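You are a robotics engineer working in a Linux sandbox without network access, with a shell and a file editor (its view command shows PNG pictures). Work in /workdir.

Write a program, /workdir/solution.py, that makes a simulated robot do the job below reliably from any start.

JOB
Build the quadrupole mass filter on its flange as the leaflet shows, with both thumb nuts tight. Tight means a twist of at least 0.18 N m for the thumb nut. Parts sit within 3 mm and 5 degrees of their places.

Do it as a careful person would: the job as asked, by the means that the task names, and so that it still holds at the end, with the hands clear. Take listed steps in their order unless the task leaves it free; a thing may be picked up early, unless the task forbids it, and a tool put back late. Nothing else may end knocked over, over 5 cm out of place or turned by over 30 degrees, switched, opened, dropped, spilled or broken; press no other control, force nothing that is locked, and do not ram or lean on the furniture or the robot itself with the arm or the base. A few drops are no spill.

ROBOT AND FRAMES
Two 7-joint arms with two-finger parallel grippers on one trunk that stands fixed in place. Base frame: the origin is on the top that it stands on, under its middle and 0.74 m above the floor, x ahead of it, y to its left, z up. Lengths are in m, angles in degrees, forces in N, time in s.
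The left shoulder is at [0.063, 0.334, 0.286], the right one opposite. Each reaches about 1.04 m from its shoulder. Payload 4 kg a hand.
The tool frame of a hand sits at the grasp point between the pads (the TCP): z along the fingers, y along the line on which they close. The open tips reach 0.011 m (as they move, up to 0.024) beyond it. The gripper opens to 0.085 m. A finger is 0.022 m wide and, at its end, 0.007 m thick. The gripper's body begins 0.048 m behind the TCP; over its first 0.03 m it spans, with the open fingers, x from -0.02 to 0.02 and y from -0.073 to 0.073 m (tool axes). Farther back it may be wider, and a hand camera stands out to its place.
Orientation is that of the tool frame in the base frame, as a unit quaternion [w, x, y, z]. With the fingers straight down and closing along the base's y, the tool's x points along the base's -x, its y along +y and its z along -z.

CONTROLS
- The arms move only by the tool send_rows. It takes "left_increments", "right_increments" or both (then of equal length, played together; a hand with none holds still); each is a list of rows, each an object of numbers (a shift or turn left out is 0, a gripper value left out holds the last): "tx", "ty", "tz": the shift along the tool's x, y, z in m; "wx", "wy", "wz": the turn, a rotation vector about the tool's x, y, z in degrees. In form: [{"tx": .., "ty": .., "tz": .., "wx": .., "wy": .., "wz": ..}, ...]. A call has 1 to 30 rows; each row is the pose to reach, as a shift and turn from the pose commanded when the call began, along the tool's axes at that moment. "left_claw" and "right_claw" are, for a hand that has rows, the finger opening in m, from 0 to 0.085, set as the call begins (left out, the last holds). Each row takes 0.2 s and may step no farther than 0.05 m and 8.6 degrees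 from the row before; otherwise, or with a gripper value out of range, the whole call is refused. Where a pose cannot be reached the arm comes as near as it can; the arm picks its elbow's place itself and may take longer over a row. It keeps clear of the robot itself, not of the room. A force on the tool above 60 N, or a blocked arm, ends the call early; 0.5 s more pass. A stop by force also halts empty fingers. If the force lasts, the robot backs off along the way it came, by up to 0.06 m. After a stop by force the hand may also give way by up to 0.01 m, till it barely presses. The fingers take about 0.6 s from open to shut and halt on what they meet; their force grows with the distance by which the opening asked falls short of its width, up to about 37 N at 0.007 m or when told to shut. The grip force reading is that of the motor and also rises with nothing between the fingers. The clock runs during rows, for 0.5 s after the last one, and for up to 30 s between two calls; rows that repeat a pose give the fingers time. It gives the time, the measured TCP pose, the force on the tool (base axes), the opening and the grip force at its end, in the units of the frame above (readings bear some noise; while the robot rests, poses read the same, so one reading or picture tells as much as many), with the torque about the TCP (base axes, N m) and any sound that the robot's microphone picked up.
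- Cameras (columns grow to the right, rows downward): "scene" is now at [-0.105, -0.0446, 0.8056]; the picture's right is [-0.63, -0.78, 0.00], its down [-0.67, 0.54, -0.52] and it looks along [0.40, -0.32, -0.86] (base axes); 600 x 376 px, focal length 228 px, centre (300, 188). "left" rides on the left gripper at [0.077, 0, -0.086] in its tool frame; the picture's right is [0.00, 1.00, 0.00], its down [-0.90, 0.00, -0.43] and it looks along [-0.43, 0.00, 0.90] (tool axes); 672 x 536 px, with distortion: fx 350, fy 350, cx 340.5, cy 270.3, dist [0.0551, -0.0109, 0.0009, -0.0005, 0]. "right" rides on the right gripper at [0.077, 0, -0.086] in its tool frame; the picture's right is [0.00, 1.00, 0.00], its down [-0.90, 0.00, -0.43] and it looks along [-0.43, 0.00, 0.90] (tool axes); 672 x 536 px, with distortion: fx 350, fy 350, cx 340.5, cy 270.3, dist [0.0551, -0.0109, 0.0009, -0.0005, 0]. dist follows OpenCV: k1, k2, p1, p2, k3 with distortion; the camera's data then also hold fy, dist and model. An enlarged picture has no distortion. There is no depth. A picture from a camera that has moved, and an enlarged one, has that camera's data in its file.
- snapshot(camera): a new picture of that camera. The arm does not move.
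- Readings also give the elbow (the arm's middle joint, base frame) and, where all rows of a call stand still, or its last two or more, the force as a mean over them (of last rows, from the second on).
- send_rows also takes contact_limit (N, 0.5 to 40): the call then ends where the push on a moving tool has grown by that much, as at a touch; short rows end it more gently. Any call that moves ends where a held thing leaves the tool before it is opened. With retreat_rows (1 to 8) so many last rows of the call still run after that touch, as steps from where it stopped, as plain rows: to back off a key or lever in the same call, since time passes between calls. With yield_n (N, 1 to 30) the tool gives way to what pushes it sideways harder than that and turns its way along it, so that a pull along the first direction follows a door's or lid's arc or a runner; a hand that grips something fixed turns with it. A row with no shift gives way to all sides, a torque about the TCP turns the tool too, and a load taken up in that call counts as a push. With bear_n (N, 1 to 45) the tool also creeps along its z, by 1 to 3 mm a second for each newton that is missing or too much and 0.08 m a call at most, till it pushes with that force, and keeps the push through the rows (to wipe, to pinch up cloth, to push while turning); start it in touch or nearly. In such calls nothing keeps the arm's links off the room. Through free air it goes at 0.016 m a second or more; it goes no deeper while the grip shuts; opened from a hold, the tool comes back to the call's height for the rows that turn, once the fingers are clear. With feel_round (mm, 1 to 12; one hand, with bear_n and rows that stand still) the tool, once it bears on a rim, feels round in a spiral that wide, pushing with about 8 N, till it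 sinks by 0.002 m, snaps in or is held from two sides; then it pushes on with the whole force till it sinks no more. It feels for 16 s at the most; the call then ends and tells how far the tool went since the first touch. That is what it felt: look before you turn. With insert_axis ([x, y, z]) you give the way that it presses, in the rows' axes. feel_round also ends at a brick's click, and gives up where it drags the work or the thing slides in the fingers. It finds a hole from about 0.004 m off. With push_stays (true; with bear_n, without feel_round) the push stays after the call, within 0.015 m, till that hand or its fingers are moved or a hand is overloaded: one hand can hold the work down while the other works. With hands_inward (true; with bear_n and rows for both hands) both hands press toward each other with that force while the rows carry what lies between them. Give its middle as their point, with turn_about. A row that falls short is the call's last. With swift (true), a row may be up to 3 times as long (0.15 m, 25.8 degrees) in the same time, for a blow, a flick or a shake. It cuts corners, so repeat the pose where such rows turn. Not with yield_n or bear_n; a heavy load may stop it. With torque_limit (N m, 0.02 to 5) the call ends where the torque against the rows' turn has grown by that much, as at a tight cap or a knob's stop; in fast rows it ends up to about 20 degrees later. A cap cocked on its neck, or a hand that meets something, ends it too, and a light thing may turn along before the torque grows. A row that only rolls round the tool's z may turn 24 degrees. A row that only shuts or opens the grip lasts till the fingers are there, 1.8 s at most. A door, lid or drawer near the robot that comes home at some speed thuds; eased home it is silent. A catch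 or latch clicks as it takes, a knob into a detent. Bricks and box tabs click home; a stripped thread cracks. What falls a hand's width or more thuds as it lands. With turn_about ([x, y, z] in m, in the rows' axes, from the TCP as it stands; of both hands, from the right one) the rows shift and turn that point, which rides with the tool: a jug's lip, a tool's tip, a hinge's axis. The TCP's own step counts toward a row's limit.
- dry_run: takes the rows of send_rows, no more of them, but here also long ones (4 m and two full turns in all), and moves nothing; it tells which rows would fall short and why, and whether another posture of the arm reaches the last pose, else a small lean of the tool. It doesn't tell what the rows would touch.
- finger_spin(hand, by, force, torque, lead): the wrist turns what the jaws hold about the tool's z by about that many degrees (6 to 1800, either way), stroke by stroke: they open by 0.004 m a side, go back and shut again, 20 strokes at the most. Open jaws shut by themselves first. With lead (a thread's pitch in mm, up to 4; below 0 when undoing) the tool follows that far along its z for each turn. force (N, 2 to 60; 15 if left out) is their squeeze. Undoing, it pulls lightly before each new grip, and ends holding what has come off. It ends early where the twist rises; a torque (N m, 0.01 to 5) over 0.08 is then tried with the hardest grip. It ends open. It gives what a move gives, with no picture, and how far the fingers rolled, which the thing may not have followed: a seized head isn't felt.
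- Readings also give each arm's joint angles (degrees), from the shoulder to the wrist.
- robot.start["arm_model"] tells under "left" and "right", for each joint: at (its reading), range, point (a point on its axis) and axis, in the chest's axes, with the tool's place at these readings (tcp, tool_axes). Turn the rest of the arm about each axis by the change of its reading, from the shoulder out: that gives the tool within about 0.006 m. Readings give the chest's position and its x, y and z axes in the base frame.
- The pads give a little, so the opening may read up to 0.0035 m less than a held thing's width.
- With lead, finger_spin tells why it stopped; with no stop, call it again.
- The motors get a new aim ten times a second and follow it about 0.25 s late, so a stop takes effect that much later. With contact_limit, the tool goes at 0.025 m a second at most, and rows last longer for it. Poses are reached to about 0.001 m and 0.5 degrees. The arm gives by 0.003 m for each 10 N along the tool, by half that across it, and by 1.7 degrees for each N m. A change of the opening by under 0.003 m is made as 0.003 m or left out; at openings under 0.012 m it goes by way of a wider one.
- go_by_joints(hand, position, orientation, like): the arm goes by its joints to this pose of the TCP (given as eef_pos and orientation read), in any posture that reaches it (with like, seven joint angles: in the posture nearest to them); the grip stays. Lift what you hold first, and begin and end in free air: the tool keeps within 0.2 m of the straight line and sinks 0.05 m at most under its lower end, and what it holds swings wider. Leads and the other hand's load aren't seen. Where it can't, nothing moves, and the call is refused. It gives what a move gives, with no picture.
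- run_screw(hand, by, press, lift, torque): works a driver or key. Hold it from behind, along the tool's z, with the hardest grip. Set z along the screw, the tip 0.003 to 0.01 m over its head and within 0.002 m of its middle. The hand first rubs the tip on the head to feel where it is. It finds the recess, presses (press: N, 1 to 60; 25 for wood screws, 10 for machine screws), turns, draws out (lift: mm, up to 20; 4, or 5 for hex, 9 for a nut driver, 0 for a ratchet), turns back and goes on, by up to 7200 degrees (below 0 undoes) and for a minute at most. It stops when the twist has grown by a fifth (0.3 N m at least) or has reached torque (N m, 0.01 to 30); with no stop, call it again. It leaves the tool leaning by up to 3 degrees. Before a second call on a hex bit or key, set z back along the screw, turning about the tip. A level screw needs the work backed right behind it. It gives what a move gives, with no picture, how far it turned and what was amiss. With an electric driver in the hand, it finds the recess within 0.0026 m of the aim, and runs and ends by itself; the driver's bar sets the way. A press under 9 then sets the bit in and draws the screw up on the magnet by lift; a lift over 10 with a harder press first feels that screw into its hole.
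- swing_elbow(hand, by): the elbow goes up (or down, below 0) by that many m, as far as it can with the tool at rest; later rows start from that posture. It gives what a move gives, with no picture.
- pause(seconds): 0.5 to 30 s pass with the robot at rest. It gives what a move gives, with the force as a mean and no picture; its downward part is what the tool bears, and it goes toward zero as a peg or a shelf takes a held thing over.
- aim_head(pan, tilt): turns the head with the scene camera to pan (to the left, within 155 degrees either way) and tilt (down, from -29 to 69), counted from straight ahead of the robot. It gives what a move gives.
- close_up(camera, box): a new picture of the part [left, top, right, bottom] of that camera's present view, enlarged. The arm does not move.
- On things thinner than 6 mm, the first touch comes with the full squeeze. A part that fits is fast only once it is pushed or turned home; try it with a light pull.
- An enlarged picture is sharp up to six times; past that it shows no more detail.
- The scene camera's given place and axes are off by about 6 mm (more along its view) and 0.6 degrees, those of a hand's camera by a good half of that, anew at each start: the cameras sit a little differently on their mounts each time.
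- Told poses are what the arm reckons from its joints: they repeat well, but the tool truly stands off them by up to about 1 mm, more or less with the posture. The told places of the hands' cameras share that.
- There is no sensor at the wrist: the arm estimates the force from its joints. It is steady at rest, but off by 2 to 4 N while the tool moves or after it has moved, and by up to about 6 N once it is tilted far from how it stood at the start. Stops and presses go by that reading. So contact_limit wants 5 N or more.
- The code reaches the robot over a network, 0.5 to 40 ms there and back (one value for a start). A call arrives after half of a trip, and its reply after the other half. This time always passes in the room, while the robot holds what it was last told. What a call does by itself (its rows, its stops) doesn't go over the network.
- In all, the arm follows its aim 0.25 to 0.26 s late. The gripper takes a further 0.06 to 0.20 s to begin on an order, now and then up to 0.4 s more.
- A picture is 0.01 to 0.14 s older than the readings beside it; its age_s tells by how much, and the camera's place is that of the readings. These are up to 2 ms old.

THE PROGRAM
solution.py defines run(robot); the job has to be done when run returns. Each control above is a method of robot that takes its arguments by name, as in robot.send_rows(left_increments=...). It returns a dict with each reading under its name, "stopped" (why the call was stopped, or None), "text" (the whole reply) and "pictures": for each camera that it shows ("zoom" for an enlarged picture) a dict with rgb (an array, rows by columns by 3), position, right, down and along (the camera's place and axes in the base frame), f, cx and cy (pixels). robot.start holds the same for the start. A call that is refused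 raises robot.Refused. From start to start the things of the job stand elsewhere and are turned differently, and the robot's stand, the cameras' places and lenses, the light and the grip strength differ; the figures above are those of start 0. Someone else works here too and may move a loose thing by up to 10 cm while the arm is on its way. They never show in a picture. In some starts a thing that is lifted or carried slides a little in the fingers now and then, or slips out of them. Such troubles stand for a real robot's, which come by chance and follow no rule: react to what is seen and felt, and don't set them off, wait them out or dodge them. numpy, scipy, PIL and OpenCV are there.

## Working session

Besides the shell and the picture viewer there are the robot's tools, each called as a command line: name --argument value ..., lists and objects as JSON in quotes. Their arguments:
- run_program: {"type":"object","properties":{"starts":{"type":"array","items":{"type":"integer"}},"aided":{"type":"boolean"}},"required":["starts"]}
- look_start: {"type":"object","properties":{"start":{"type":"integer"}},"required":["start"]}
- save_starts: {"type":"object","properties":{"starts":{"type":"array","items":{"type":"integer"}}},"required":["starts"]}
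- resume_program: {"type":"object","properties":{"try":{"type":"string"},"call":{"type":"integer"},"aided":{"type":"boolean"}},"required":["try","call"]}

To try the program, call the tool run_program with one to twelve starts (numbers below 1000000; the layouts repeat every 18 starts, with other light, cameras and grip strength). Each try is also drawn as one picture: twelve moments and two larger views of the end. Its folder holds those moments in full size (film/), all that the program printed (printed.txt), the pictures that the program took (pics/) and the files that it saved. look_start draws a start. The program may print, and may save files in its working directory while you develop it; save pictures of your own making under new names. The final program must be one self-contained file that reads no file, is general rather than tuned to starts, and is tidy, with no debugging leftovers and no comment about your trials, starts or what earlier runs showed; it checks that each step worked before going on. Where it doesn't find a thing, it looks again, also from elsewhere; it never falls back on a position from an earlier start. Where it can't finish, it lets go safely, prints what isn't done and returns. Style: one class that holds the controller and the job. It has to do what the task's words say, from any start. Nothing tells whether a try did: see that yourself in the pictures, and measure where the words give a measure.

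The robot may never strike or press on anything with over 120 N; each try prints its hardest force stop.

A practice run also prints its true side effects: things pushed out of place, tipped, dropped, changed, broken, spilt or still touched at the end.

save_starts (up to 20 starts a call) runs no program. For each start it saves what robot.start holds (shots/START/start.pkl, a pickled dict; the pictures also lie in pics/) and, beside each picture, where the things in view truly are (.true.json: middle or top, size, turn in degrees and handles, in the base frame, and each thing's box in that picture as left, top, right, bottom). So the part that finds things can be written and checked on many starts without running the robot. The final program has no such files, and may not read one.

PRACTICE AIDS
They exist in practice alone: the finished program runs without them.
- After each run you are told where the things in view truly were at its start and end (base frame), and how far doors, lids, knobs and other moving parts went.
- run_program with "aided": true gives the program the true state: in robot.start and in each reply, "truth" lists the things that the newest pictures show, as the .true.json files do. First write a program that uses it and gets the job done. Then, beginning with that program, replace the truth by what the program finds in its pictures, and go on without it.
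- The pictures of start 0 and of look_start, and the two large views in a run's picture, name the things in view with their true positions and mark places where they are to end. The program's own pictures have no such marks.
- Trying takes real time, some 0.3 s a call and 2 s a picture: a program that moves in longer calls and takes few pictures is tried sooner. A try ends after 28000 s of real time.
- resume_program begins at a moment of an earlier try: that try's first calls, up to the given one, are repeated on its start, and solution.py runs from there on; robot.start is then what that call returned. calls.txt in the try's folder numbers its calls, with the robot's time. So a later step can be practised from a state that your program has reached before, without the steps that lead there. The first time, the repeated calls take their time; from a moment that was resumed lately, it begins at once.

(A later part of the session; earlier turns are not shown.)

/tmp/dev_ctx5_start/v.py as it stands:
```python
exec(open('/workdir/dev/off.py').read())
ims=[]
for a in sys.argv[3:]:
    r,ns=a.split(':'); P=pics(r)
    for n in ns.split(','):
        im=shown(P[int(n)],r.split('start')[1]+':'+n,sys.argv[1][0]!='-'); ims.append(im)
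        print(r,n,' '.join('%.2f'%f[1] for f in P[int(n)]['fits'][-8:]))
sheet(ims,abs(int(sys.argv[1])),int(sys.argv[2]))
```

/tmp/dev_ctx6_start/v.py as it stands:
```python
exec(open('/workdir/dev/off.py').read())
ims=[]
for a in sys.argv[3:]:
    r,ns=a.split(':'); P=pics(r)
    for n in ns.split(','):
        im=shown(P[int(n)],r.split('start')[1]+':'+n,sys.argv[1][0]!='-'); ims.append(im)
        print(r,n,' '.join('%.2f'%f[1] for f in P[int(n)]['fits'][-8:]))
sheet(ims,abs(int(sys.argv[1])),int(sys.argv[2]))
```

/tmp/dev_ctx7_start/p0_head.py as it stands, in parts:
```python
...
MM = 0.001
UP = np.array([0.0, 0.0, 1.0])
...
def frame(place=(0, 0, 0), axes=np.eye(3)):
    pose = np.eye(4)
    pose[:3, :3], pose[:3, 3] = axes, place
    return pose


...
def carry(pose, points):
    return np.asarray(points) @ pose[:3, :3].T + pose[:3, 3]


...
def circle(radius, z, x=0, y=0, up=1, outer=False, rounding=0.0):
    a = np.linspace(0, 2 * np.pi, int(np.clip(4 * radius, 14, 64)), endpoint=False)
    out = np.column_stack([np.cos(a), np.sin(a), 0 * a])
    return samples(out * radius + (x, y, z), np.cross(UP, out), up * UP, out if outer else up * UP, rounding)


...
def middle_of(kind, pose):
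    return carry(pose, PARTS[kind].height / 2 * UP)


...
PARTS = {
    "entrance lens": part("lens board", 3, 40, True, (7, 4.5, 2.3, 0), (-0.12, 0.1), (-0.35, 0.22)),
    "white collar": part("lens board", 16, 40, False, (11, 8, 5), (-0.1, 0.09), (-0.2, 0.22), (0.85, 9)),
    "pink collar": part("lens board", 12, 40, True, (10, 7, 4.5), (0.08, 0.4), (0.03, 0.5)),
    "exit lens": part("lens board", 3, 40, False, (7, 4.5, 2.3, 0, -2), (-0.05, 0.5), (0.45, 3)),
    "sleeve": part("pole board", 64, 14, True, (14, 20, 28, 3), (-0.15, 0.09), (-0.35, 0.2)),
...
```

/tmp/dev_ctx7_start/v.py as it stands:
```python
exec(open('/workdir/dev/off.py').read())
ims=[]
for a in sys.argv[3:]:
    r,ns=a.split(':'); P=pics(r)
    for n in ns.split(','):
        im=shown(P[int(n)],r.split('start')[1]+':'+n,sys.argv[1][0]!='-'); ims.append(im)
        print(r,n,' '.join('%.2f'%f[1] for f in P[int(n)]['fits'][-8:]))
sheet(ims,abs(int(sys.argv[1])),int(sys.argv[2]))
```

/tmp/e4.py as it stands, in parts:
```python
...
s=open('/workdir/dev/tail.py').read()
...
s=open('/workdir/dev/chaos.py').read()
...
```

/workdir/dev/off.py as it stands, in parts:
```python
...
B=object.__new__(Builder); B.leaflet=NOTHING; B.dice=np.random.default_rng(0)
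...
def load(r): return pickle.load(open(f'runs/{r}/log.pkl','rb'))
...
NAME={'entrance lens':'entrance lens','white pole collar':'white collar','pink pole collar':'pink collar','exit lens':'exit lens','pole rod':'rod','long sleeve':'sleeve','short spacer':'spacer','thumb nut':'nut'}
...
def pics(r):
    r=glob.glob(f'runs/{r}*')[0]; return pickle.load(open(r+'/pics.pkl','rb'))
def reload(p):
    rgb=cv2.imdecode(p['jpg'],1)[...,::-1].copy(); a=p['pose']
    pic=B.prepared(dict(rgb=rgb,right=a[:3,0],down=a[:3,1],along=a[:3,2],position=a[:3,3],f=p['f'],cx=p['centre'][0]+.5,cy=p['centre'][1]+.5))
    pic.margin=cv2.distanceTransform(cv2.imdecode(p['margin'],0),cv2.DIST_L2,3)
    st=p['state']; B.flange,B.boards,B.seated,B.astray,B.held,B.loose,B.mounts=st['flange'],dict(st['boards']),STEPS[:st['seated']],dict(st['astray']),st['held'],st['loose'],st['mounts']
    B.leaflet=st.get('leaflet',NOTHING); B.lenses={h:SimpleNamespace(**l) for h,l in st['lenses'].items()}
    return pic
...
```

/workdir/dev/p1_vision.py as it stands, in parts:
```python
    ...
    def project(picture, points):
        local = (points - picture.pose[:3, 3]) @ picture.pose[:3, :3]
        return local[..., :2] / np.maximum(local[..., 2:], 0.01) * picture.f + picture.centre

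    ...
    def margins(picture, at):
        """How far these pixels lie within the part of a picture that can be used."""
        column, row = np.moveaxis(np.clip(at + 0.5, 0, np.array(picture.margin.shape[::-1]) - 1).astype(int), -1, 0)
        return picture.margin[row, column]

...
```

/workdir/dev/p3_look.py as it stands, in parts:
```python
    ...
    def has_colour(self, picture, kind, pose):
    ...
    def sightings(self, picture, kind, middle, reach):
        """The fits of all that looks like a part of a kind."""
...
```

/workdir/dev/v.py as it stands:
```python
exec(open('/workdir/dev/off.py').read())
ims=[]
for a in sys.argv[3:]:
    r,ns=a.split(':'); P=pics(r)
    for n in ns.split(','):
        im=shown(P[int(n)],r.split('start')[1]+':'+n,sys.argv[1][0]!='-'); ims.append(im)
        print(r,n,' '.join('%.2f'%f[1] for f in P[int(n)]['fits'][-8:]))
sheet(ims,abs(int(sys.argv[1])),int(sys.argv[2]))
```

run_program --starts '[44,1077,1099,1073]' --aided true

```text
start 44: the program ran to its end; ended at 1465 s after 803 calls; force stops 0; side effects: none; picture: runs/043_start44/film.png
truly, at the start (base frame, m): entrance lens middle [0.038, -0.224, 0.018], turned -1.0 degrees; white pole collar middle [0.158, -0.226, 0.024], turned -1.0 degrees; pink pole collar middle [0.16, -0.15, 0.022], turned -1.0 degrees; exit lens middle [0.04, -0.148, 0.02], turned -1.0 degrees; pole rod middle [0.584, -0.134, 0.058], turned 0.0 degrees; pole rod middle [0.628, -0.134, 0.058], turned 0.0 degrees; pole rod middle [0.672, -0.134, 0.058], turned 0.0 degrees; pole rod middle [0.716, -0.134, 0.058], turned 0.0 degrees; long sleeve middle [0.584, -0.19, 0.04], turned 0.0 degrees; short spacer middle [0.615, -0.187, 0.016], turned -123.0 degrees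; long sleeve middle [0.716, -0.19, 0.04], turned 0.0 degrees; short spacer middle [0.647, -0.233, 0.016], turned 156.0 degrees; thumb nut middle [0.574, -0.24, 0.016], turned -148.0 degrees; thumb nut middle [0.691, -0.242, 0.016], turned 0.0 degrees; blue lab t-shirt middle [0.267, 0.042, 0.044], its own corners (two of the hem, then the upper outer ends) [[0.276, -0.052, 0.004], [0.248, 0.052, 0.002], [0.396, -0.039, 0.012], [0.208, -0.027, 0.001]], the middle of its top edge [0.3, 0.152, 0.004], 12% lying open; quadrupole flange middle [0.38, -0.19, 0.077], turned 0.0 degrees
truly, at the end (base frame, m): entrance lens middle [0.376, -0.187, 0.025], turned -3.0 degrees; white pole collar middle [0.376, -0.188, 0.035], turned -3.0 degrees; pink pole collar middle [0.376, -0.187, 0.113], turned -3.0 degrees; exit lens middle [0.376, -0.188, 0.137], turned 176.0 degrees; pole rod middle [0.385, -0.18, 0.081], turned -14.0 degrees; pole rod middle [0.369, -0.179, 0.081], turned 15.0 degrees; pole rod middle [0.384, -0.196, 0.081], turned -12.0 degrees; pole rod middle [0.368, -0.195, 0.081], turned -11.0 degrees; long sleeve middle [0.342, -0.186, 0.075], turned -14.0 degrees; short spacer middle [0.41, -0.19, 0.126], turned -110.0 degrees; long sleeve middle [0.41, -0.19, 0.075], turned -15.0 degrees; short spacer middle [0.342, -0.186, 0.126], turned 166.0 degrees; thumb nut middle [0.41, -0.19, 0.144], turned -165.0 degrees; thumb nut middle [0.342, -0.186, 0.144], turned -20.0 degrees; blue lab t-shirt middle [0.267, 0.042, 0.044], its own corners (two of the hem, then the upper outer ends) [[0.276, -0.052, 0.004], [0.248, 0.052, 0.002], [0.396, -0.039, 0.012], [0.208, -0.027, 0.001]], the middle of its top edge [0.3, 0.152, 0.004], 12% lying open
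Setback: the rod is not where it was seen.
Setback: no rod is to be seen.
Setback: the fingers did not shut on the spacer.
Setback: there is no way to take the spacer.
The mass filter is built, and both thumb nuts are tight.

start 1077: the program ran to its end; ended at 1010 s after 525 calls; force stops 0; side effects: none; picture: runs/043_start1077/film.png
truly, at the start (base frame, m): entrance lens middle [0.049, -0.217, 0.018], turned -8.0 degrees; white pole collar middle [0.168, -0.233, 0.024], turned -8.0 degrees; pink pole collar middle [0.166, -0.174, 0.022], turned 172.0 degrees; exit lens middle [0.059, -0.141, 0.02], turned -8.0 degrees; pole rod middle [0.582, -0.136, 0.058], turned 3.0 degrees; pole rod middle [0.626, -0.133, 0.058], turned 3.0 degrees; pole rod middle [0.67, -0.131, 0.058], turned 3.0 degrees; pole rod middle [0.714, -0.129, 0.058], turned 3.0 degrees; long sleeve middle [0.585, -0.192, 0.04], turned 3.0 degrees; short spacer middle [0.647, -0.257, 0.016], turned 120.0 degrees; long sleeve middle [0.717, -0.185, 0.04], turned 3.0 degrees; short spacer middle [0.633, -0.205, 0.016], turned 96.0 degrees; thumb nut middle [0.578, -0.23, 0.016], turned -126.0 degrees; thumb nut middle [0.694, -0.238, 0.016], turned 3.0 degrees; quadrupole leaflet middle [0.73, 0.024, 0.133], turned -1.0 degrees; pole board middle [0.651, -0.188, 0.019], turned 3.0 degrees
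truly, at the end (base frame, m): entrance lens middle [0.38, -0.19, 0.025], turned 0.0 degrees; white pole collar middle [0.38, -0.19, 0.035], turned 0.0 degrees; pink pole collar middle [0.38, -0.19, 0.113], turned 180.0 degrees; exit lens middle [0.38, -0.19, 0.137], turned 0.0 degrees; pole rod middle [0.387, -0.182, 0.081], turned -11.0 degrees; pole rod middle [0.388, -0.198, 0.081], turned 16.0 degrees; pole rod middle [0.372, -0.182, 0.081], turned 19.0 degrees; pole rod middle [0.372, -0.198, 0.081], turned -12.0 degrees; long sleeve middle [0.346, -0.19, 0.075], turned -9.0 degrees; short spacer middle [0.346, -0.19, 0.126], turned 120.0 degrees; long sleeve middle [0.414, -0.19, 0.075], turned -25.0 degrees; short spacer middle [0.414, -0.19, 0.126], turned -171.0 degrees; thumb nut middle [0.346, -0.19, 0.144], turned -179.0 degrees; thumb nut middle [0.414, -0.19, 0.144], turned -31.0 degrees; blue lab t-shirt middle [0.267, 0.042, 0.044], its own corners (two of the hem, then the upper outer ends) [[0.276, -0.052, 0.004], [0.248, 0.052, 0.002], [0.396, -0.038, 0.012], [0.208, -0.027, 0.001]], the middle of its top edge [0.3, 0.153, 0.004], 12% lying open
The mass filter is built, and both thumb nuts are tight.

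start 1099: the program ran to its end; ended at 984 s after 522 calls; force stops 0; side effects: none; picture: runs/043_start1099/film.png
truly, at the start (base frame, m): entrance lens middle [0.155, -0.205, 0.018], turned -14.0 degrees; white pole collar middle [0.239, -0.246, 0.024], turned 13.0 degrees; pink pole collar middle [0.29, -0.161, 0.022], turned -14.0 degrees; exit lens middle [0.174, -0.132, 0.02], turned -14.0 degrees; pole rod middle [0.672, -0.136, 0.058], turned 1.0 degrees; pole rod middle [0.716, -0.136, 0.058], turned 1.0 degrees; pole rod middle [0.76, -0.135, 0.058], turned 1.0 degrees; pole rod middle [0.804, -0.135, 0.058], turned 1.0 degrees; long sleeve middle [0.672, -0.192, 0.04], turned 1.0 degrees; short spacer middle [0.769, -0.2, 0.016], turned -140.0 degrees; long sleeve middle [0.804, -0.191, 0.04], turned 1.0 degrees; short spacer middle [0.815, -0.235, 0.016], turned -69.0 degrees; thumb nut middle [0.698, -0.244, 0.016], turned 1.0 degrees; thumb nut middle [0.78, -0.243, 0.016], turned 1.0 degrees; blue lab t-shirt middle [0.367, 0.042, 0.044], its own corners (two of the hem, then the upper outer ends) [[0.376, -0.052, 0.004], [0.348, 0.052, 0.002], [0.496, -0.038, 0.012], [0.308, -0.027, 0.001]], the middle of its top edge [0.4, 0.153, 0.004], 12% lying open; quadrupole flange middle [0.48, -0.19, 0.077], turned 0.0 degrees
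truly, at the end (base frame, m): entrance lens middle [0.481, -0.19, 0.025], turned 0.0 degrees; white pole collar middle [0.481, -0.19, 0.035], turned 0.0 degrees; pink pole collar middle [0.48, -0.19, 0.113], turned 0.0 degrees; exit lens middle [0.481, -0.19, 0.137], turned 0.0 degrees; pole rod middle [0.472, -0.182, 0.081], turned 4.0 degrees; pole rod middle [0.489, -0.198, 0.081], turned -41.0 degrees; pole rod middle [0.488, -0.181, 0.081], turned -10.0 degrees; pole rod middle [0.473, -0.198, 0.081], turned -11.0 degrees; long sleeve middle [0.446, -0.19, 0.075], turned -27.0 degrees; short spacer middle [0.514, -0.19, 0.126], turned -81.0 degrees; long sleeve middle [0.514, -0.19, 0.075], turned -18.0 degrees; short spacer middle [0.446, -0.19, 0.126], turned -67.0 degrees; thumb nut middle [0.446, -0.19, 0.144], turned -31.0 degrees; thumb nut middle [0.514, -0.19, 0.144], turned -45.0 degrees; blue lab t-shirt middle [0.367, 0.042, 0.044], its own corners (two of the hem, then the upper outer ends) [[0.376, -0.052, 0.004], [0.348, 0.052, 0.002], [0.496, -0.038, 0.012], [0.308, -0.027, 0.001]], the middle of its top edge [0.4, 0.153, 0.004], 12% lying open
The mass filter is built, and both thumb nuts are tight.

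start 1073: the program ran to its end; ended at 1083 s after 592 calls; force stops 0; side effects: none; picture: runs/043_start1073/film.png
truly, at the start (base frame, m): entrance lens middle [0.149, -0.206, 0.018], turned -10.0 degrees; white pole collar middle [0.236, -0.25, 0.022], turned -52.0 degrees; pink pole collar middle [0.281, -0.151, 0.022], turned -10.0 degrees; exit lens middle [0.162, -0.131, 0.02], turned -10.0 degrees; pole rod middle [0.694, -0.122, 0.058], turned -10.0 degrees; pole rod middle [0.737, -0.13, 0.058], turned -10.0 degrees; pole rod middle [0.78, -0.137, 0.058], turned -10.0 degrees; pole rod middle [0.824, -0.145, 0.058], turned -10.0 degrees; long sleeve middle [0.684, -0.177, 0.04], turned -10.0 degrees; short spacer middle [0.727, -0.185, 0.016], turned -10.0 degrees; long sleeve middle [0.814, -0.2, 0.04], turned -10.0 degrees; short spacer middle [0.77, -0.193, 0.016], turned -10.0 degrees; thumb nut middle [0.688, -0.242, 0.016], turned -55.0 degrees; thumb nut middle [0.757, -0.256, 0.016], turned -122.0 degrees; blue lab t-shirt middle [0.367, 0.042, 0.044], its own corners (two of the hem, then the upper outer ends) [[0.376, -0.052, 0.004], [0.348, 0.052, 0.002], [0.496, -0.038, 0.012], [0.308, -0.027, 0.001]], the middle of its top edge [0.4, 0.153, 0.004], 12% lying open; quadrupole flange middle [0.48, -0.19, 0.077], turned 0.0 degrees
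truly, at the end (base frame, m): entrance lens middle [0.48, -0.19, 0.025], turned 0.0 degrees; white pole collar middle [0.48, -0.19, 0.035], turned 0.0 degrees; pink pole collar middle [0.48, -0.19, 0.113], turned 0.0 degrees; exit lens middle [0.48, -0.19, 0.137], turned 0.0 degrees; pole rod middle [0.472, -0.182, 0.081], turned 3.0 degrees; pole rod middle [0.488, -0.198, 0.081], turned -57.0 degrees; pole rod middle [0.488, -0.182, 0.081], turned -11.0 degrees; pole rod middle [0.472, -0.198, 0.081], turned -146.0 degrees; long sleeve middle [0.446, -0.19, 0.075], turned -23.0 degrees; short spacer middle [0.446, -0.19, 0.126], turned -23.0 degrees; long sleeve middle [0.514, -0.19, 0.075], turned -10.0 degrees; thumb nut middle [0.446, -0.19, 0.144], turned -72.0 degrees; thumb nut middle [0.514, -0.19, 0.144], turned -170.0 degrees; blue lab t-shirt middle [0.367, 0.042, 0.044], its own corners (two of the hem, then the upper outer ends) [[0.376, -0.052, 0.004], [0.348, 0.052, 0.002], [0.496, -0.038, 0.012], [0.308, -0.027, 0.001]], the middle of its top edge [0.4, 0.153, 0.004], 12% lying open
The mass filter is built, and both thumb nuts are tight.
```

```bash
cd /workdir; grep -v 'in_reach\|measure_fl' runs/043_start44/dev.txt | awk '$1+0>=290 && $1+0<=1010' | grep -v 'check_grip\|enter spin\|take w\|let_go\|MISS right stopped' | cut -c1-250 | head -120
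```

```text
 313.3 #234 inspect rod [-7.7  8.  30.7] y0.0 t0.0 pic57 sup 0.73 ERR [-0.2  0.5 -0.1] tt0 (0.3s)
 313.3 #234 install DONE rod (3.3s)
 316.2 #237 survey pic58 at [ 648.4 -190.8   -0.6] boards ['p', 'l']: rod [ 715 -134   57] t1 s0.66; rod [ 670 -134   57] t0 s0.64; rod [ 581 -134   57] t1 s0.59 TRUE [ 584 -134   58] t0 [ 372 -182   81] t0 [ 672 -134   58] t0 [ 716 -134   58] t0 (1.
 319.9 #240 approach right rod [ 671.4 -133.5    7.9] y0.0 t0.1 lean 0 hold [ 0.  0. 91.] open 24 pic59 sup 0.70 ERR [-0.5  0.4 -0.1] tt0 (0.6s)
 350.9 #268 inspect rod [ 8.1 -7.7 30.5] y0.0 t0.0 pic68 sup 0.07 0.22 0.07 0.06 0.07 0.03 ERR [-0.2  0.2 -0. ] tt0 (3.8s)
 350.9 #268 install DONE rod (7.0s)
 354.2 #271 survey pic69 at [ 649.5 -188.7   -0.1] boards ['p', 'l']: rod [ 715 -134   57] t1 s0.66; rod [ 581 -134   57] t1 s0.59 TRUE [ 584 -134   58] t0 [ 372 -182   81] t0 [ 388 -198   81] t0 [ 716 -134   58] t0 (1.9s)
 358.0 #274 approach right rod [ 584.1 -133.1    8.2] y-0.0 t0.4 lean 0 hold [ 0.  0. 91.] open 24 pic70 sup 0.71 ERR [-0.2  0.7  0.2] tt0 (0.5s)
 381.3 #294 inspect rod [ 8.   7.8 30.7] y-0.0 t0.0 pic75 sup 0.15 0.27 0.12 0.24 0.18 0.10 ERR [-0.6  0.5 -0.1] tt0 (1.3s)
 381.3 #294 install DONE rod (4.7s)
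 385.2 #297 survey pic76 at [ 649.4 -188.7    0.2] boards ['p', 'l']: rod [ 616 -189   58] t0 s0.51 TRUE [ 388 -182   81] t0 [ 372 -182   81] t0 [ 388 -198   81] t0 [ 716 -134   58] t0 (1.8s)
 388.7 #300 RAISE in approach RuntimeError('the rod is not where it was seen')
 392.7 #304 survey pic78 at [ 649.7 -189.     0.3] boards ['p', 'l']:  TRUE [ 388 -182   81] t0 [ 372 -182   81] t0 [ 388 -198   81] t0 [ 716 -134   58] t0 (1.8s)
 395.6 #307 survey pic79 at [ 700. -150.    0.] boards ['p', 'l']:  TRUE [ 388 -182   81] t0 [ 372 -182   81] t0 [ 388 -198   81] t0 [ 716 -134   58] t0 (2.9s)
 400.0 #310 survey pic80 at [ 540. -150.    0.] boards ['p', 'l']:  TRUE [ 388 -182   81] t0 [ 372 -182   81] t0 [ 388 -198   81] t0 [ 716 -134   58] t0 (2.9s)
 404.9 #313 survey pic81 at [ 700. -320.    0.] boards ['p', 'l']:  TRUE [ 388 -182   81] t0 [ 372 -182   81] t0 [ 388 -198   81] t0 [ 716 -134   58] t0 (2.7s)
 409.1 #316 survey pic82 at [ 540. -320.    0.] boards ['p', 'l']:  TRUE [ 388 -182   81] t0 [ 372 -182   81] t0 [ 388 -198   81] t0 [ 716 -134   58] t0 (2.7s)
 414.1 #319 survey pic83 at [ 860. -150.    0.] boards ['p', 'l']: rod [ 981 -147    6] t90 s0.37 TRUE [ 388 -182   81] t0 [ 372 -182   81] t0 [ 388 -198   81] t0 [ 716 -134   58] t0 (5.8s)
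 421.1 #322 survey pic84 at [ 981.1 -147.2    6. ] boards ['p', 'l']: rod [ 981 -155    6] t90 s0.45 TRUE [ 388 -182   81] t0 [ 372 -182   81] t0 [ 388 -198   81] t0 [ 716 -134   58] t0 (3.7s)
 427.5 #325 examine pic85 [ 981.9 -155.1    6. ] ->  (1.0s)
 431.2 #328 survey pic86 at [700.  20.   0.] boards ['p', 'l']:  TRUE [ 388 -182   81] t0 [ 372 -182   81] t0 [ 388 -198   81] t0 [ 716 -134   58] t0 (2.8s)
 436.9 #331 survey pic87 at [540.  20.   0.] boards ['p', 'l']:  TRUE [ 388 -182   81] t0 [ 372 -182   81] t0 [ 388 -198   81] t0 [ 716 -134   58] t0 (2.3s)
 442.1 #334 survey pic88 at [ 860. -320.    0.] boards ['p', 'l']: rod [ 982 -233    6] t90 s0.37 TRUE [ 388 -182   81] t0 [ 372 -182   81] t0 [ 388 -198   81] t0 [ 716 -134   58] t0 (5.5s)
 449.1 #337 survey pic89 at [ 982.4 -234.     6. ] boards ['p', 'l']: rod [ 982 -233    6] t90 s0.37; rod [ 981 -195    6] t90 s0.45 TRUE [ 388 -182   81] t0 [ 372 -182   81] t0 [ 388 -198   81] t0 [ 716 -134   58] t0 (3.6s)
 455.5 #340 examine pic90 [ 981.9 -195.2    6.1] ->  (1.0s)
 457.6 #343 examine pic91 [ 982.4 -234.     6. ] ->  (1.1s)
 462.2 #346 survey pic92 at [ 380. -150.    0.] boards ['p', 'l']:  TRUE [ 388 -182   81] t0 [ 372 -182   81] t0 [ 388 -198   81] t0 [ 716 -134   58] t0 (3.9s)
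 468.8 #349 survey pic93 at [860.  20.   0.] boards ['p', 'l']:  TRUE [ 388 -182   81] t0 [ 372 -182   81] t0 [ 388 -198   81] t0 [ 716 -134   58] t0 (2.8s)
 474.5 #352 survey pic94 at [ 380. -320.    0.] boards ['p', 'l']:  TRUE [ 388 -182   81] t0 [ 372 -182   81] t0 [ 388 -198   81] t0 [ 716 -134   58] t0 (4.0s)
 480.6 #355 survey pic95 at [380.  20.   0.] boards ['p', 'l']:  TRUE [ 388 -182   81] t0 [ 372 -182   81] t0 [ 388 -198   81] t0 [ 716 -134   58] t0 (2.9s)
 485.4 #358 survey pic96 at [ 220. -150.    0.] boards ['p', 'l']:  TRUE [ 388 -182   81] t0 [ 372 -182   81] t0 [ 388 -198   81] t0 [ 716 -134   58] t0 (2.9s)
 490.5 #361 survey pic97 at [ 220. -320.    0.] boards ['p', 'l']:  TRUE [ 388 -182   81] t0 [ 372 -182   81] t0 [ 388 -198   81] t0 [ 716 -134   58] t0 (3.0s)
 496.3 #364 survey pic98 at [220.  20.   0.] boards ['p', 'l']:  TRUE [ 388 -182   81] t0 [ 372 -182   81] t0 [ 388 -198   81] t0 [ 716 -134   58] t0 (2.3s)
 500.5 #367 survey pic99 at [  60. -150.    0.] boards ['p', 'l']: rod [  33 -162   44] t91 s0.42 TRUE [ 388 -182   81] t0 [ 372 -182   81] t0 [ 388 -198   81] t0 [ 716 -134   58] t0 (4.7s)
 508.5 #370 examine pic100 [  33.2 -162.7   44. ] ->  (0.8s)
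 520.1 #384 survey pic101 at [  60. -320.    0.] boards ['p', 'l']: rod [  34 -160   14] t90 s0.53 TRUE [ 388 -182   81] t0 [ 372 -182   81] t0 [ 388 -198   81] t0 [ 716 -134   58] t0 (5.5s)
 526.9 #387 survey pic102 at [  34.  -160.8   14.1] boards ['p', 'l']: rod [  34 -160   14] t90 s0.53; rod [  33 -160   33] t114 s0.51 TRUE [ 388 -182   81] t0 [ 372 -182   81] t0 [ 388 -198   81] t0 [ 716 -134   58] t0 (5.5s)
 535.5 #390 examine pic103 [  33.9 -160.1   33.8] ->  (0.9s)
 538.6 #393 examine pic104 [  34.  -160.8   14.1] ->  (0.9s)
 538.6 #393 RAISE in locate RuntimeError('no rod is to be seen')
 545.2 #397 survey pic105 at [ 649.7 -189.     0.3] boards ['p', 'l']: rod [ 749 -140   26] t115 s0.38 TRUE [ 388 -182   81] t0 [ 372 -182   81] t0 [ 388 -198   81] t0 [ 716 -134   58] t0 (5.1s)
 551.6 #400 survey pic106 at [ 749.7 -140.4   26.3] boards ['p', 'l']: rod [ 749 -140   26] t115 s0.38; rod [ 714 -135   55] t1 s0.64 TRUE [ 388 -182   81] t0 [ 372 -182   81] t0 [ 388 -198   81] t0 [ 716 -134   58] t0 (2.8s)
 557.2 #403 examine pic107 [ 749.7 -140.4   26.3] ->  (0.9s)
 560.6 #406 survey pic108 at [ 649.3 -188.9   -0.8] boards ['p', 'l']: rod [ 712 -134   57] t1 s0.44 TRUE [ 388 -182   81] t0 [ 372 -182   81] t0 [ 388 -198   81] t0 [ 716 -134   58] t0 (5.1s)
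 575.4 #414 approach right rod [ 716.1 -132.8    7.2] y-0.0 t0.5 lean 12 hold [ 0.  0. 91.] open 24 pic110 sup 0.82 ERR [-0.2  0.9 -0.8] tt0 (1.4s)
 600.8 #434 inspect rod [-7.6 -7.8 30.9] y-0.0 t0.0 pic115 sup 0.14 0.16 0.13 0.21 0.19 0.14 ERR [-0.1  0.7  0.1] tt0 (1.3s)
 600.8 #434 install DONE rod (99.8s)
 604.6 #437 survey pic116 at [ 648.7 -191.    -0.8] boards ['p', 'l']: spac [ 645 -234   14] t0 s0.70; spac [ 613 -188   14] t0 s0.66 TRUE [ 615 -187   16] t0 [ 647 -233   16] t0 (1.3s)
 608.3 #440 approach right spacer [ 646.7 -232.4    8.3] y0.0 t0.1 lean 0 hold [0. 0. 4.] open 26 pic117 sup 0.62 ERR [-0.3  0.6 -0.2] tt0 (0.6s)
 640.0 #472 inspect spacer [-34.    0.2 118.8] y-0.0 t0.0 pic128 sup 0.11 0.13 0.08 0.09 0.11 0.10 ERR [-0.5 -0.6 -0.4] tt0 (3.2s)
 640.0 #472 install DONE spacer (7.5s)
 643.1 #475 survey pic129 at [ 649.4 -189.1    0.3] boards ['p', 'l']: spac [ 613 -188   14] t0 s0.66 TRUE [ 615 -187   16] t0 [ 346 -189  127] t0 (1.7s)
 647.0 #478 approach right spacer [ 614.6 -186.4    7.9] y-0.0 t0.3 lean 0 hold [0. 0. 4.] open 26 pic130 sup 0.63 ERR [-0.3  0.6 -0.6] tt0 (0.6s)
 679.0 #510 inspect spacer None pic141 sup 0.19 0.10 0.09 0.05 0.06 0.09  (3.2s)
 683.3 #513 survey pic142 at [ 649.5 -188.7   -0.1] boards ['p', 'l']:  TRUE [ 414 -190  127] t0 [ 346 -189  127] t0 (1.5s)
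 685.9 #516 survey pic143 at [ 700. -150.    0.] boards ['p', 'l']: spac [ 747 -222   29] t102 s0.53 TRUE [ 414 -190  127] t0 [ 346 -189  127] t0 (8.4s)
 695.4 #519 survey pic144 at [ 747.6 -223.    29.1] boards ['p', 'l']: spac [ 747 -222   29] t102 s0.53; spac [ 754 -136    7] t90 s0.47 TRUE [ 414 -190  127] t0 [ 346 -189  127] t0 (8.9s)
 707.3 #522 examine pic145 [ 754.5 -136.6    7. ] ->  (1.8s)
 711.5 #525 examine pic146 [ 747.6 -223.    29.1] ->  (1.8s)
 715.8 #528 survey pic147 at [ 540. -150.    0.] boards ['p', 'l']: spac [ 443 -189   26] t99 s0.57 TRUE [ 414 -190  127] t0 [ 346 -189  127] t0 (8.4s)
 725.5 #531 survey pic148 at [ 443.8 -189.7   26.1] boards ['p', 'l']: spac [ 443 -189   26] t99 s0.57; spac [414 -44  29] t90 s0.64 TRUE [ 414 -190  127] t0 [ 346 -189  127] t0 (9.1s)
 737.8 #534 examine pic149 [414.4 -44.6  29.8] ->  (1.9s)
 743.5 #537 examine pic150 [ 443.8 -189.7   26.1] ->  (1.5s)
 748.5 #540 survey pic151 at [ 700. -320.    0.] boards ['p', 'l']: spac [ 741 -393   28] t76 s0.73 TRUE [ 414 -190  127] t0 [ 346 -189  127] t0 (8.4s)
 758.1 #543 survey pic152 at [ 741.6 -393.9   28.6] boards ['p', 'l']: spac [ 741 -393   28] t76 s0.73; spac [ 912 -402    7] t87 s0.69 TRUE [ 414 -190  127] t0 [ 346 -189  127] t0 (8.0s)
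 769.3 #546 examine pic153 [ 912.9 -402.1    7.4] ->  (1.8s)
 773.4 #549 examine pic154 [ 741.6 -393.9   28.6] ->  (1.9s)
 778.3 #552 survey pic155 at [ 540. -320.    0.] boards ['p', 'l']: spac [ 613 -395   27] t76 s0.71 TRUE [ 414 -190  127] t0 [ 346 -189  127] t0 (8.5s)
 788.1 #555 survey pic156 at [ 613.7 -395.    27.5] boards ['p', 'l']: spac [ 613 -395   27] t76 s0.71; spac [ 693 -280    8] t108 s0.44 TRUE [ 414 -190  127] t0 [ 346 -189  127] t0 (7.8s)
 799.2 #558 examine pic157 [ 693.2 -280.2    9. ] ->  (1.5s)
 802.1 #561 examine pic158 [ 613.7 -395.    27.5] ->  (1.8s)
 806.6 #564 survey pic159 at [ 860. -150.    0.] boards ['p', 'l']: spac [1002 -141   10] t125 s0.68 TRUE [ 414 -190  127] t0 [ 346 -189  127] t0 (8.1s)
 816.1 #567 survey pic160 at [1002.3 -141.9   10.1] boards ['p', 'l']: spac [1002 -141   10] t125 s0.68; spac [967   7   9] t114 s0.84 TRUE [ 414 -190  127] t0 [ 346 -189  127] t0 (8.5s)
 827.5 #570 examine pic161 [967.2   7.9   9.4] -> [963.6   3.6  17.7] az180 t114.7 s0.47 ERR [ 549.6  193.6 -109.3] tt0 (1.8s)
 830.9 #573 examine pic162 [1002.3 -141.9   10.1] ->  (1.8s)
 835.2 #576 approach DETOUR right spacer [970.4   3.6  20.8] y-179.6 t114.7 lean -60 hold [0. 0. 4.] open 26 pic163 sup 0.00 0.00 0.00 ERR [ 549.6  193.6 -109.3] tt0 (0.8s)
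 840.6 #580 RAISE in take RuntimeError('the fingers did not shut on the spacer')
 851.6 #593 inspect spacer None pic169 sup 0.09 0.11 0.06 0.09 0.09 0.04  (2.9s)
 856.1 #596 survey pic170 at [970.4   3.6  20.8] boards ['p', 'l']: spac [961 103  16] t118 s0.76 TRUE [ 414 -190  127] t0 [ 346 -189  127] t0 (8.5s)
 866.6 #599 survey pic171 at [961.9 103.1  16.6] boards ['p', 'l']: spac [961 103  16] t118 s0.76; spac [982 167   9] t64 s0.75 TRUE [ 414 -190  127] t0 [ 346 -189  127] t0 (8.1s)
 866.6 #599 examine pic171 [982.1 167.2   9.6] ->  (0.0s)
 866.6 #599 examine pic171 [961.9 103.1  16.6] ->  (0.0s)
 877.9 #602 survey pic172 at [ 649.5 -188.3   -0.2] boards ['p', 'l']: spac [961 103  16] t118 s0.76; spac [982 167   9] t64 s0.75 TRUE [ 414 -190  127] t0 [ 346 -189  127] t0 (8.8s)
 889.2 #605 survey pic173 at [961.9 103.1  16.6] boards ['p', 'l']: spac [961 103  16] t118 s0.76; spac [982 167   9] t64 s0.75; spac [1020  176    7] t90 s0.78 TRUE [ 414 -190  127] t0 [ 346 -189  127] t0 (8.1s)
 903.7 #609 examine pic173 [1020.7  176.6    7. ] ->  (0.2s)
 903.7 #609 examine pic173 [982.1 167.2   9.6] ->  (0.0s)
 903.7 #609 examine pic173 [961.9 103.1  16.6] ->  (0.0s)
 903.7 #609 approach NO WAY (0.3s)
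 903.7 #609 RAISE in push RuntimeError('there is no way to take the spacer')
 911.1 #617 inspect spacer [ 34.9   0.9 121. ] y0.0 t0.0 pic177 sup 0.13 0.12 0.14 0.09 0.10 0.17 ERR [0.5 0.6 1.9] tt0 (2.1s)
 911.1 #617 install DONE spacer (151.5s)
 914.7 #620 survey pic178 at [  97.9 -197.8    0.1] boards ['p', 'l']: spac [961 103  16] t118 s0.76; spac [982 167   9] t64 s0.75; spac [1020  176    7] t90 s0.78; exit [  39 -147   20] t2 s0.80 TRUE [  40 -148   20] t0 (1.5s)
 927.0 #629 approach left exit lens [  38.2 -147.5   15.7] y-1.0 t0.2 lean 0 hold [ 0.  0. -4.] open 52 pic180 sup 0.75 ERR [-1.8  0.5 -0.8] tt0 (0.4s)
 959.5 #667 inspect exit lens [  1.  -0. 133.] y-0.1 t0.1 pic187 sup 0.48 0.28 0.18 0.42 0.25 0.26 ERR [-1.5 -0.3 -1.3] tt0 (1.0s)
 959.5 #667 install DONE exit lens (4.8s)
 963.6 #670 survey pic188 at [ 649.4 -188.8   -0. ] boards ['p', 'l']: spac [961 103  16] t118 s0.76; spac [982 167   9] t64 s0.75; spac [1020  176    7] t90 s0.78; nut [ 572 -241   15] t0 s0.78; nut [ 689 -243   15] t0 s0.77 TRUE [ 574 -240   16] t0
 974.1 #678 approach right nut [ 690.1 -241.3    7.5] y0.0 t0.7 lean 0 hold [0. 0. 5.] open 37 pic190 sup 0.54 ERR [-0.9  0.6 -1. ] tt0 (0.7s)
 997.7 #699 inspect nut [-33.7  -0.3 143.5] y-0.0 t0.1 pic196 sup 0.51 0.62 0.62 0.58 0.28 0.19 ERR [-0.3  0.4  1.2] tt0 (0.8s)
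1005.7 #703 spin None [0.3418, -0.1856, 0.1635] [0.18, 0.2, -0.1]
```

```bash
cd /workdir && python3 dev/v.py 4 480 043_start44:76,78,137,139,141,151,160,171
```

```text
043_start44 76 0.18 0.51 0.32 0.39 0.39 0.23 0.21 0.20
043_start44 78 0.27 0.26 0.21 0.51 0.46 0.28 0.22 0.30
043_start44 137 0.14 0.08 0.11 0.13 0.08 0.06 0.10 0.10
043_start44 139 0.08 0.15 0.16 0.06 0.15 0.13 0.10 0.16
043_start44 141 0.14 0.14 0.19 0.10 0.09 0.05 0.06 0.09
043_start44 151 0.04 0.08 0.06 0.05 0.07 0.05 0.07 0.04
043_start44 160 0.11 0.15 0.04 0.06 0.10 0.11 0.12 0.00
043_start44 171 0.18 0.24 0.18 0.21 0.10 0.13 0.16 0.16
```

View /workdir/view/a.png

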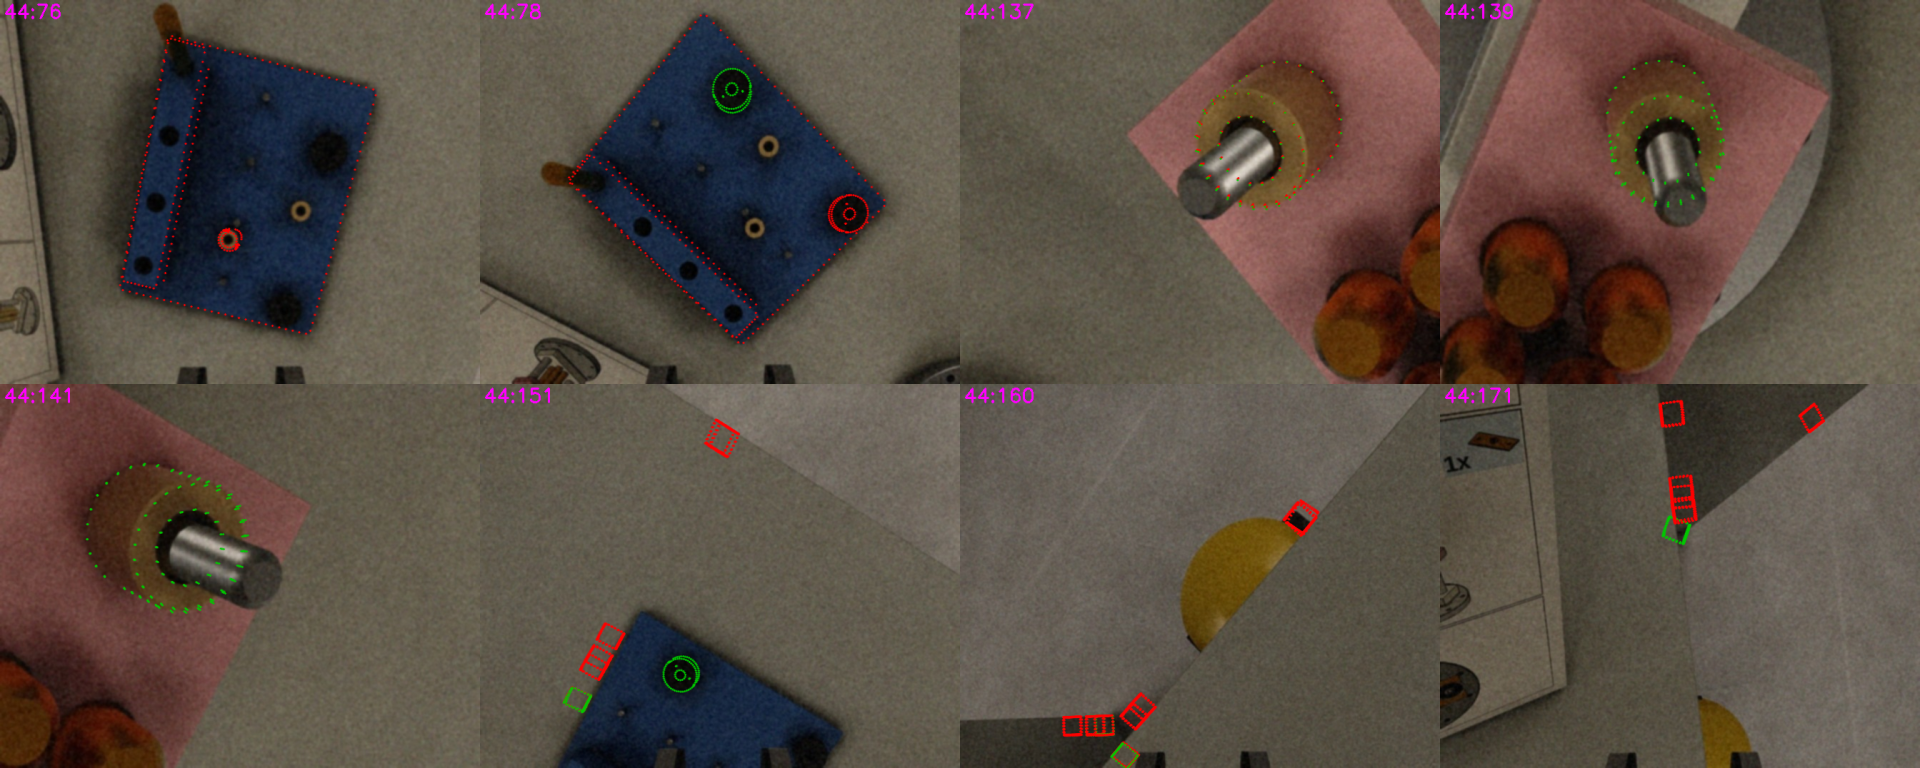

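```bash
cd /workdir && cat > /tmp/u6.py <<'E'
exec(open('/workdir/dev/off.py').read())
P=pics('043_start44'); fs=sorted(glob.glob('/workdir/runs/043_start44/pics/*zoom*.png'))[-len(P):]
if len(fs)==len(P):
    for p,f in zip(P,fs): p['jpg']=np.fromfile(f,np.uint8)
    pickle.dump(P,open('/tmp/dark44/pics2.pkl','wb'))
P=pickle.load(open('/tmp/dark44/pics2.pkl','rb'))
def col(pic,kind,pose):
    m=PARTS[kind]; points=circle({"rod": 3, "nut": 9}.get(kind, 5.3), m.height / MM)[:, :3] * MM
    at=B.project(pic,carry(pose,points))[None].astype(np.float32)
    r,g,b=np.median(cv2.remap(pic.rgb,at,None,cv2.INTER_LINEAR)[0],axis=0)+5
    return '%s(%.2f %.2f %.2f)%s'%(kind,np.log(r/g),np.log(r/b),max(r,g,b)/pic.white,'' if B.has_colour(pic,kind,pose) else 'X')
for n in (58,69,76,78,79,105,108,116,129,128,137,139,141,177,188,196):
    pic=reload(P[n]); o=[]
    for t in P[n]['truth']:
        k=NAME.get(t['name'])
        if k in('rod','spacer','nut','sleeve'):
            pose=frame(np.array(t['centre'])-UP*PARTS[k].height/2)
            if B.margins(pic,B.project(pic,carry(pose,PARTS[k].height*UP)))>3: o.append(col(pic,k,pose))
    r,g,b=np.percentile(pic.rgb.reshape(-1,3),70,axis=0)+5
    print(n,P[n]['hand'][0],'table(%.2f %.2f)'%(np.log(r/g),np.log(r/b)),' '.join(o))
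for n in (76,78,79,81,105):
    pic=reload(P[n]); B.astray={}; print(n,[(middle_of('rod',o.pose)*1e3,round(o.support,2)) for o in B.sightings(pic,'rod',np.array([.65,-.19,.03]),.18)])
E
python3 /tmp/u6.py
```

```text
58 r table(0.06 0.23) rod(0.59 1.99 0.74)X rod(0.57 1.78 0.65)X rod(0.57 1.95 0.78)X spacer(0.23 0.76 1.10)X spacer(0.22 0.71 1.17)X nut(0.07 0.12 0.18) nut(0.00 0.02 0.18)
69 r table(0.06 0.21) rod(0.55 1.76 0.75)X rod(0.60 1.89 0.77)X spacer(0.21 0.68 1.15)X spacer(0.25 0.70 1.16)X nut(0.04 0.13 0.17) nut(0.02 0.16 0.17)
76 r table(0.07 0.23) rod(0.58 1.70 0.76)X spacer(0.23 0.73 1.18)X spacer(0.24 0.75 1.18)X nut(0.07 0.18 0.17) nut(0.04 0.09 0.18)
78 r table(0.06 0.22) rod(0.62 1.83 0.74)X spacer(0.23 0.73 1.21)X spacer(0.22 0.67 1.20)X nut(0.04 0.11 0.17) nut(0.06 0.07 0.17)
79 r table(0.07 0.23) rod(0.54 1.63 0.64)X spacer(0.19 0.63 1.06) spacer(0.22 0.65 1.08)X nut(0.10 0.12 0.22) nut(0.07 0.13 0.18)
105 l table(0.01 0.06) spacer(0.13 0.33 1.05) spacer(0.09 0.30 1.02) nut(0.01 0.02 0.36) nut(0.00 0.02 0.46)
108 l table(0.01 0.07) spacer(0.12 0.38 1.11) spacer(0.14 0.33 1.04) nut(0.01 0.03 0.37) nut(0.00 0.02 0.46)
116 r table(0.06 0.21) spacer(0.21 0.69 1.22)X spacer(0.21 0.66 1.24)X nut(0.01 0.04 0.17) nut(-0.02 0.06 0.18)
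129 r table(0.06 0.22) spacer(0.23 0.71 1.14)X nut(0.09 0.09 0.18) nut(0.05 0.14 0.19)
128 r table(0.08 0.21) sleeve(0.53 0.75 0.80)X spacer(0.21 0.68 1.00)X
137 r table(0.15 0.30) rod(0.55 2.09 1.04)X spacer(0.27 0.82 1.26)X sleeve(0.47 0.73 1.30)X
139 r table(0.24 0.37) rod(0.58 1.83 0.89)X rod(0.62 2.05 0.94)X spacer(0.31 0.93 1.11)X sleeve(0.52 0.87 1.05)X
141 r table(0.12 0.29) rod(0.64 1.90 0.82)X spacer(0.28 0.90 0.92)X sleeve(0.54 0.81 0.93)X
177 r table(0.23 0.35) rod(0.54 2.05 0.99)X rod(0.54 1.93 1.06)X spacer(0.29 0.87 1.09)X sleeve(0.48 0.85 1.09)X
188 l table(0.01 0.07) nut(0.01 0.02 0.37) nut(0.01 0.02 0.36)
196 r table(0.17 0.45) rod(0.45 2.22 1.47) sleeve(0.18 0.50 0.18)X spacer(0.20 0.21 0.16) nut(0.06 0.18 0.40)
76 []
78 []
79 []
81 []
105 []
```

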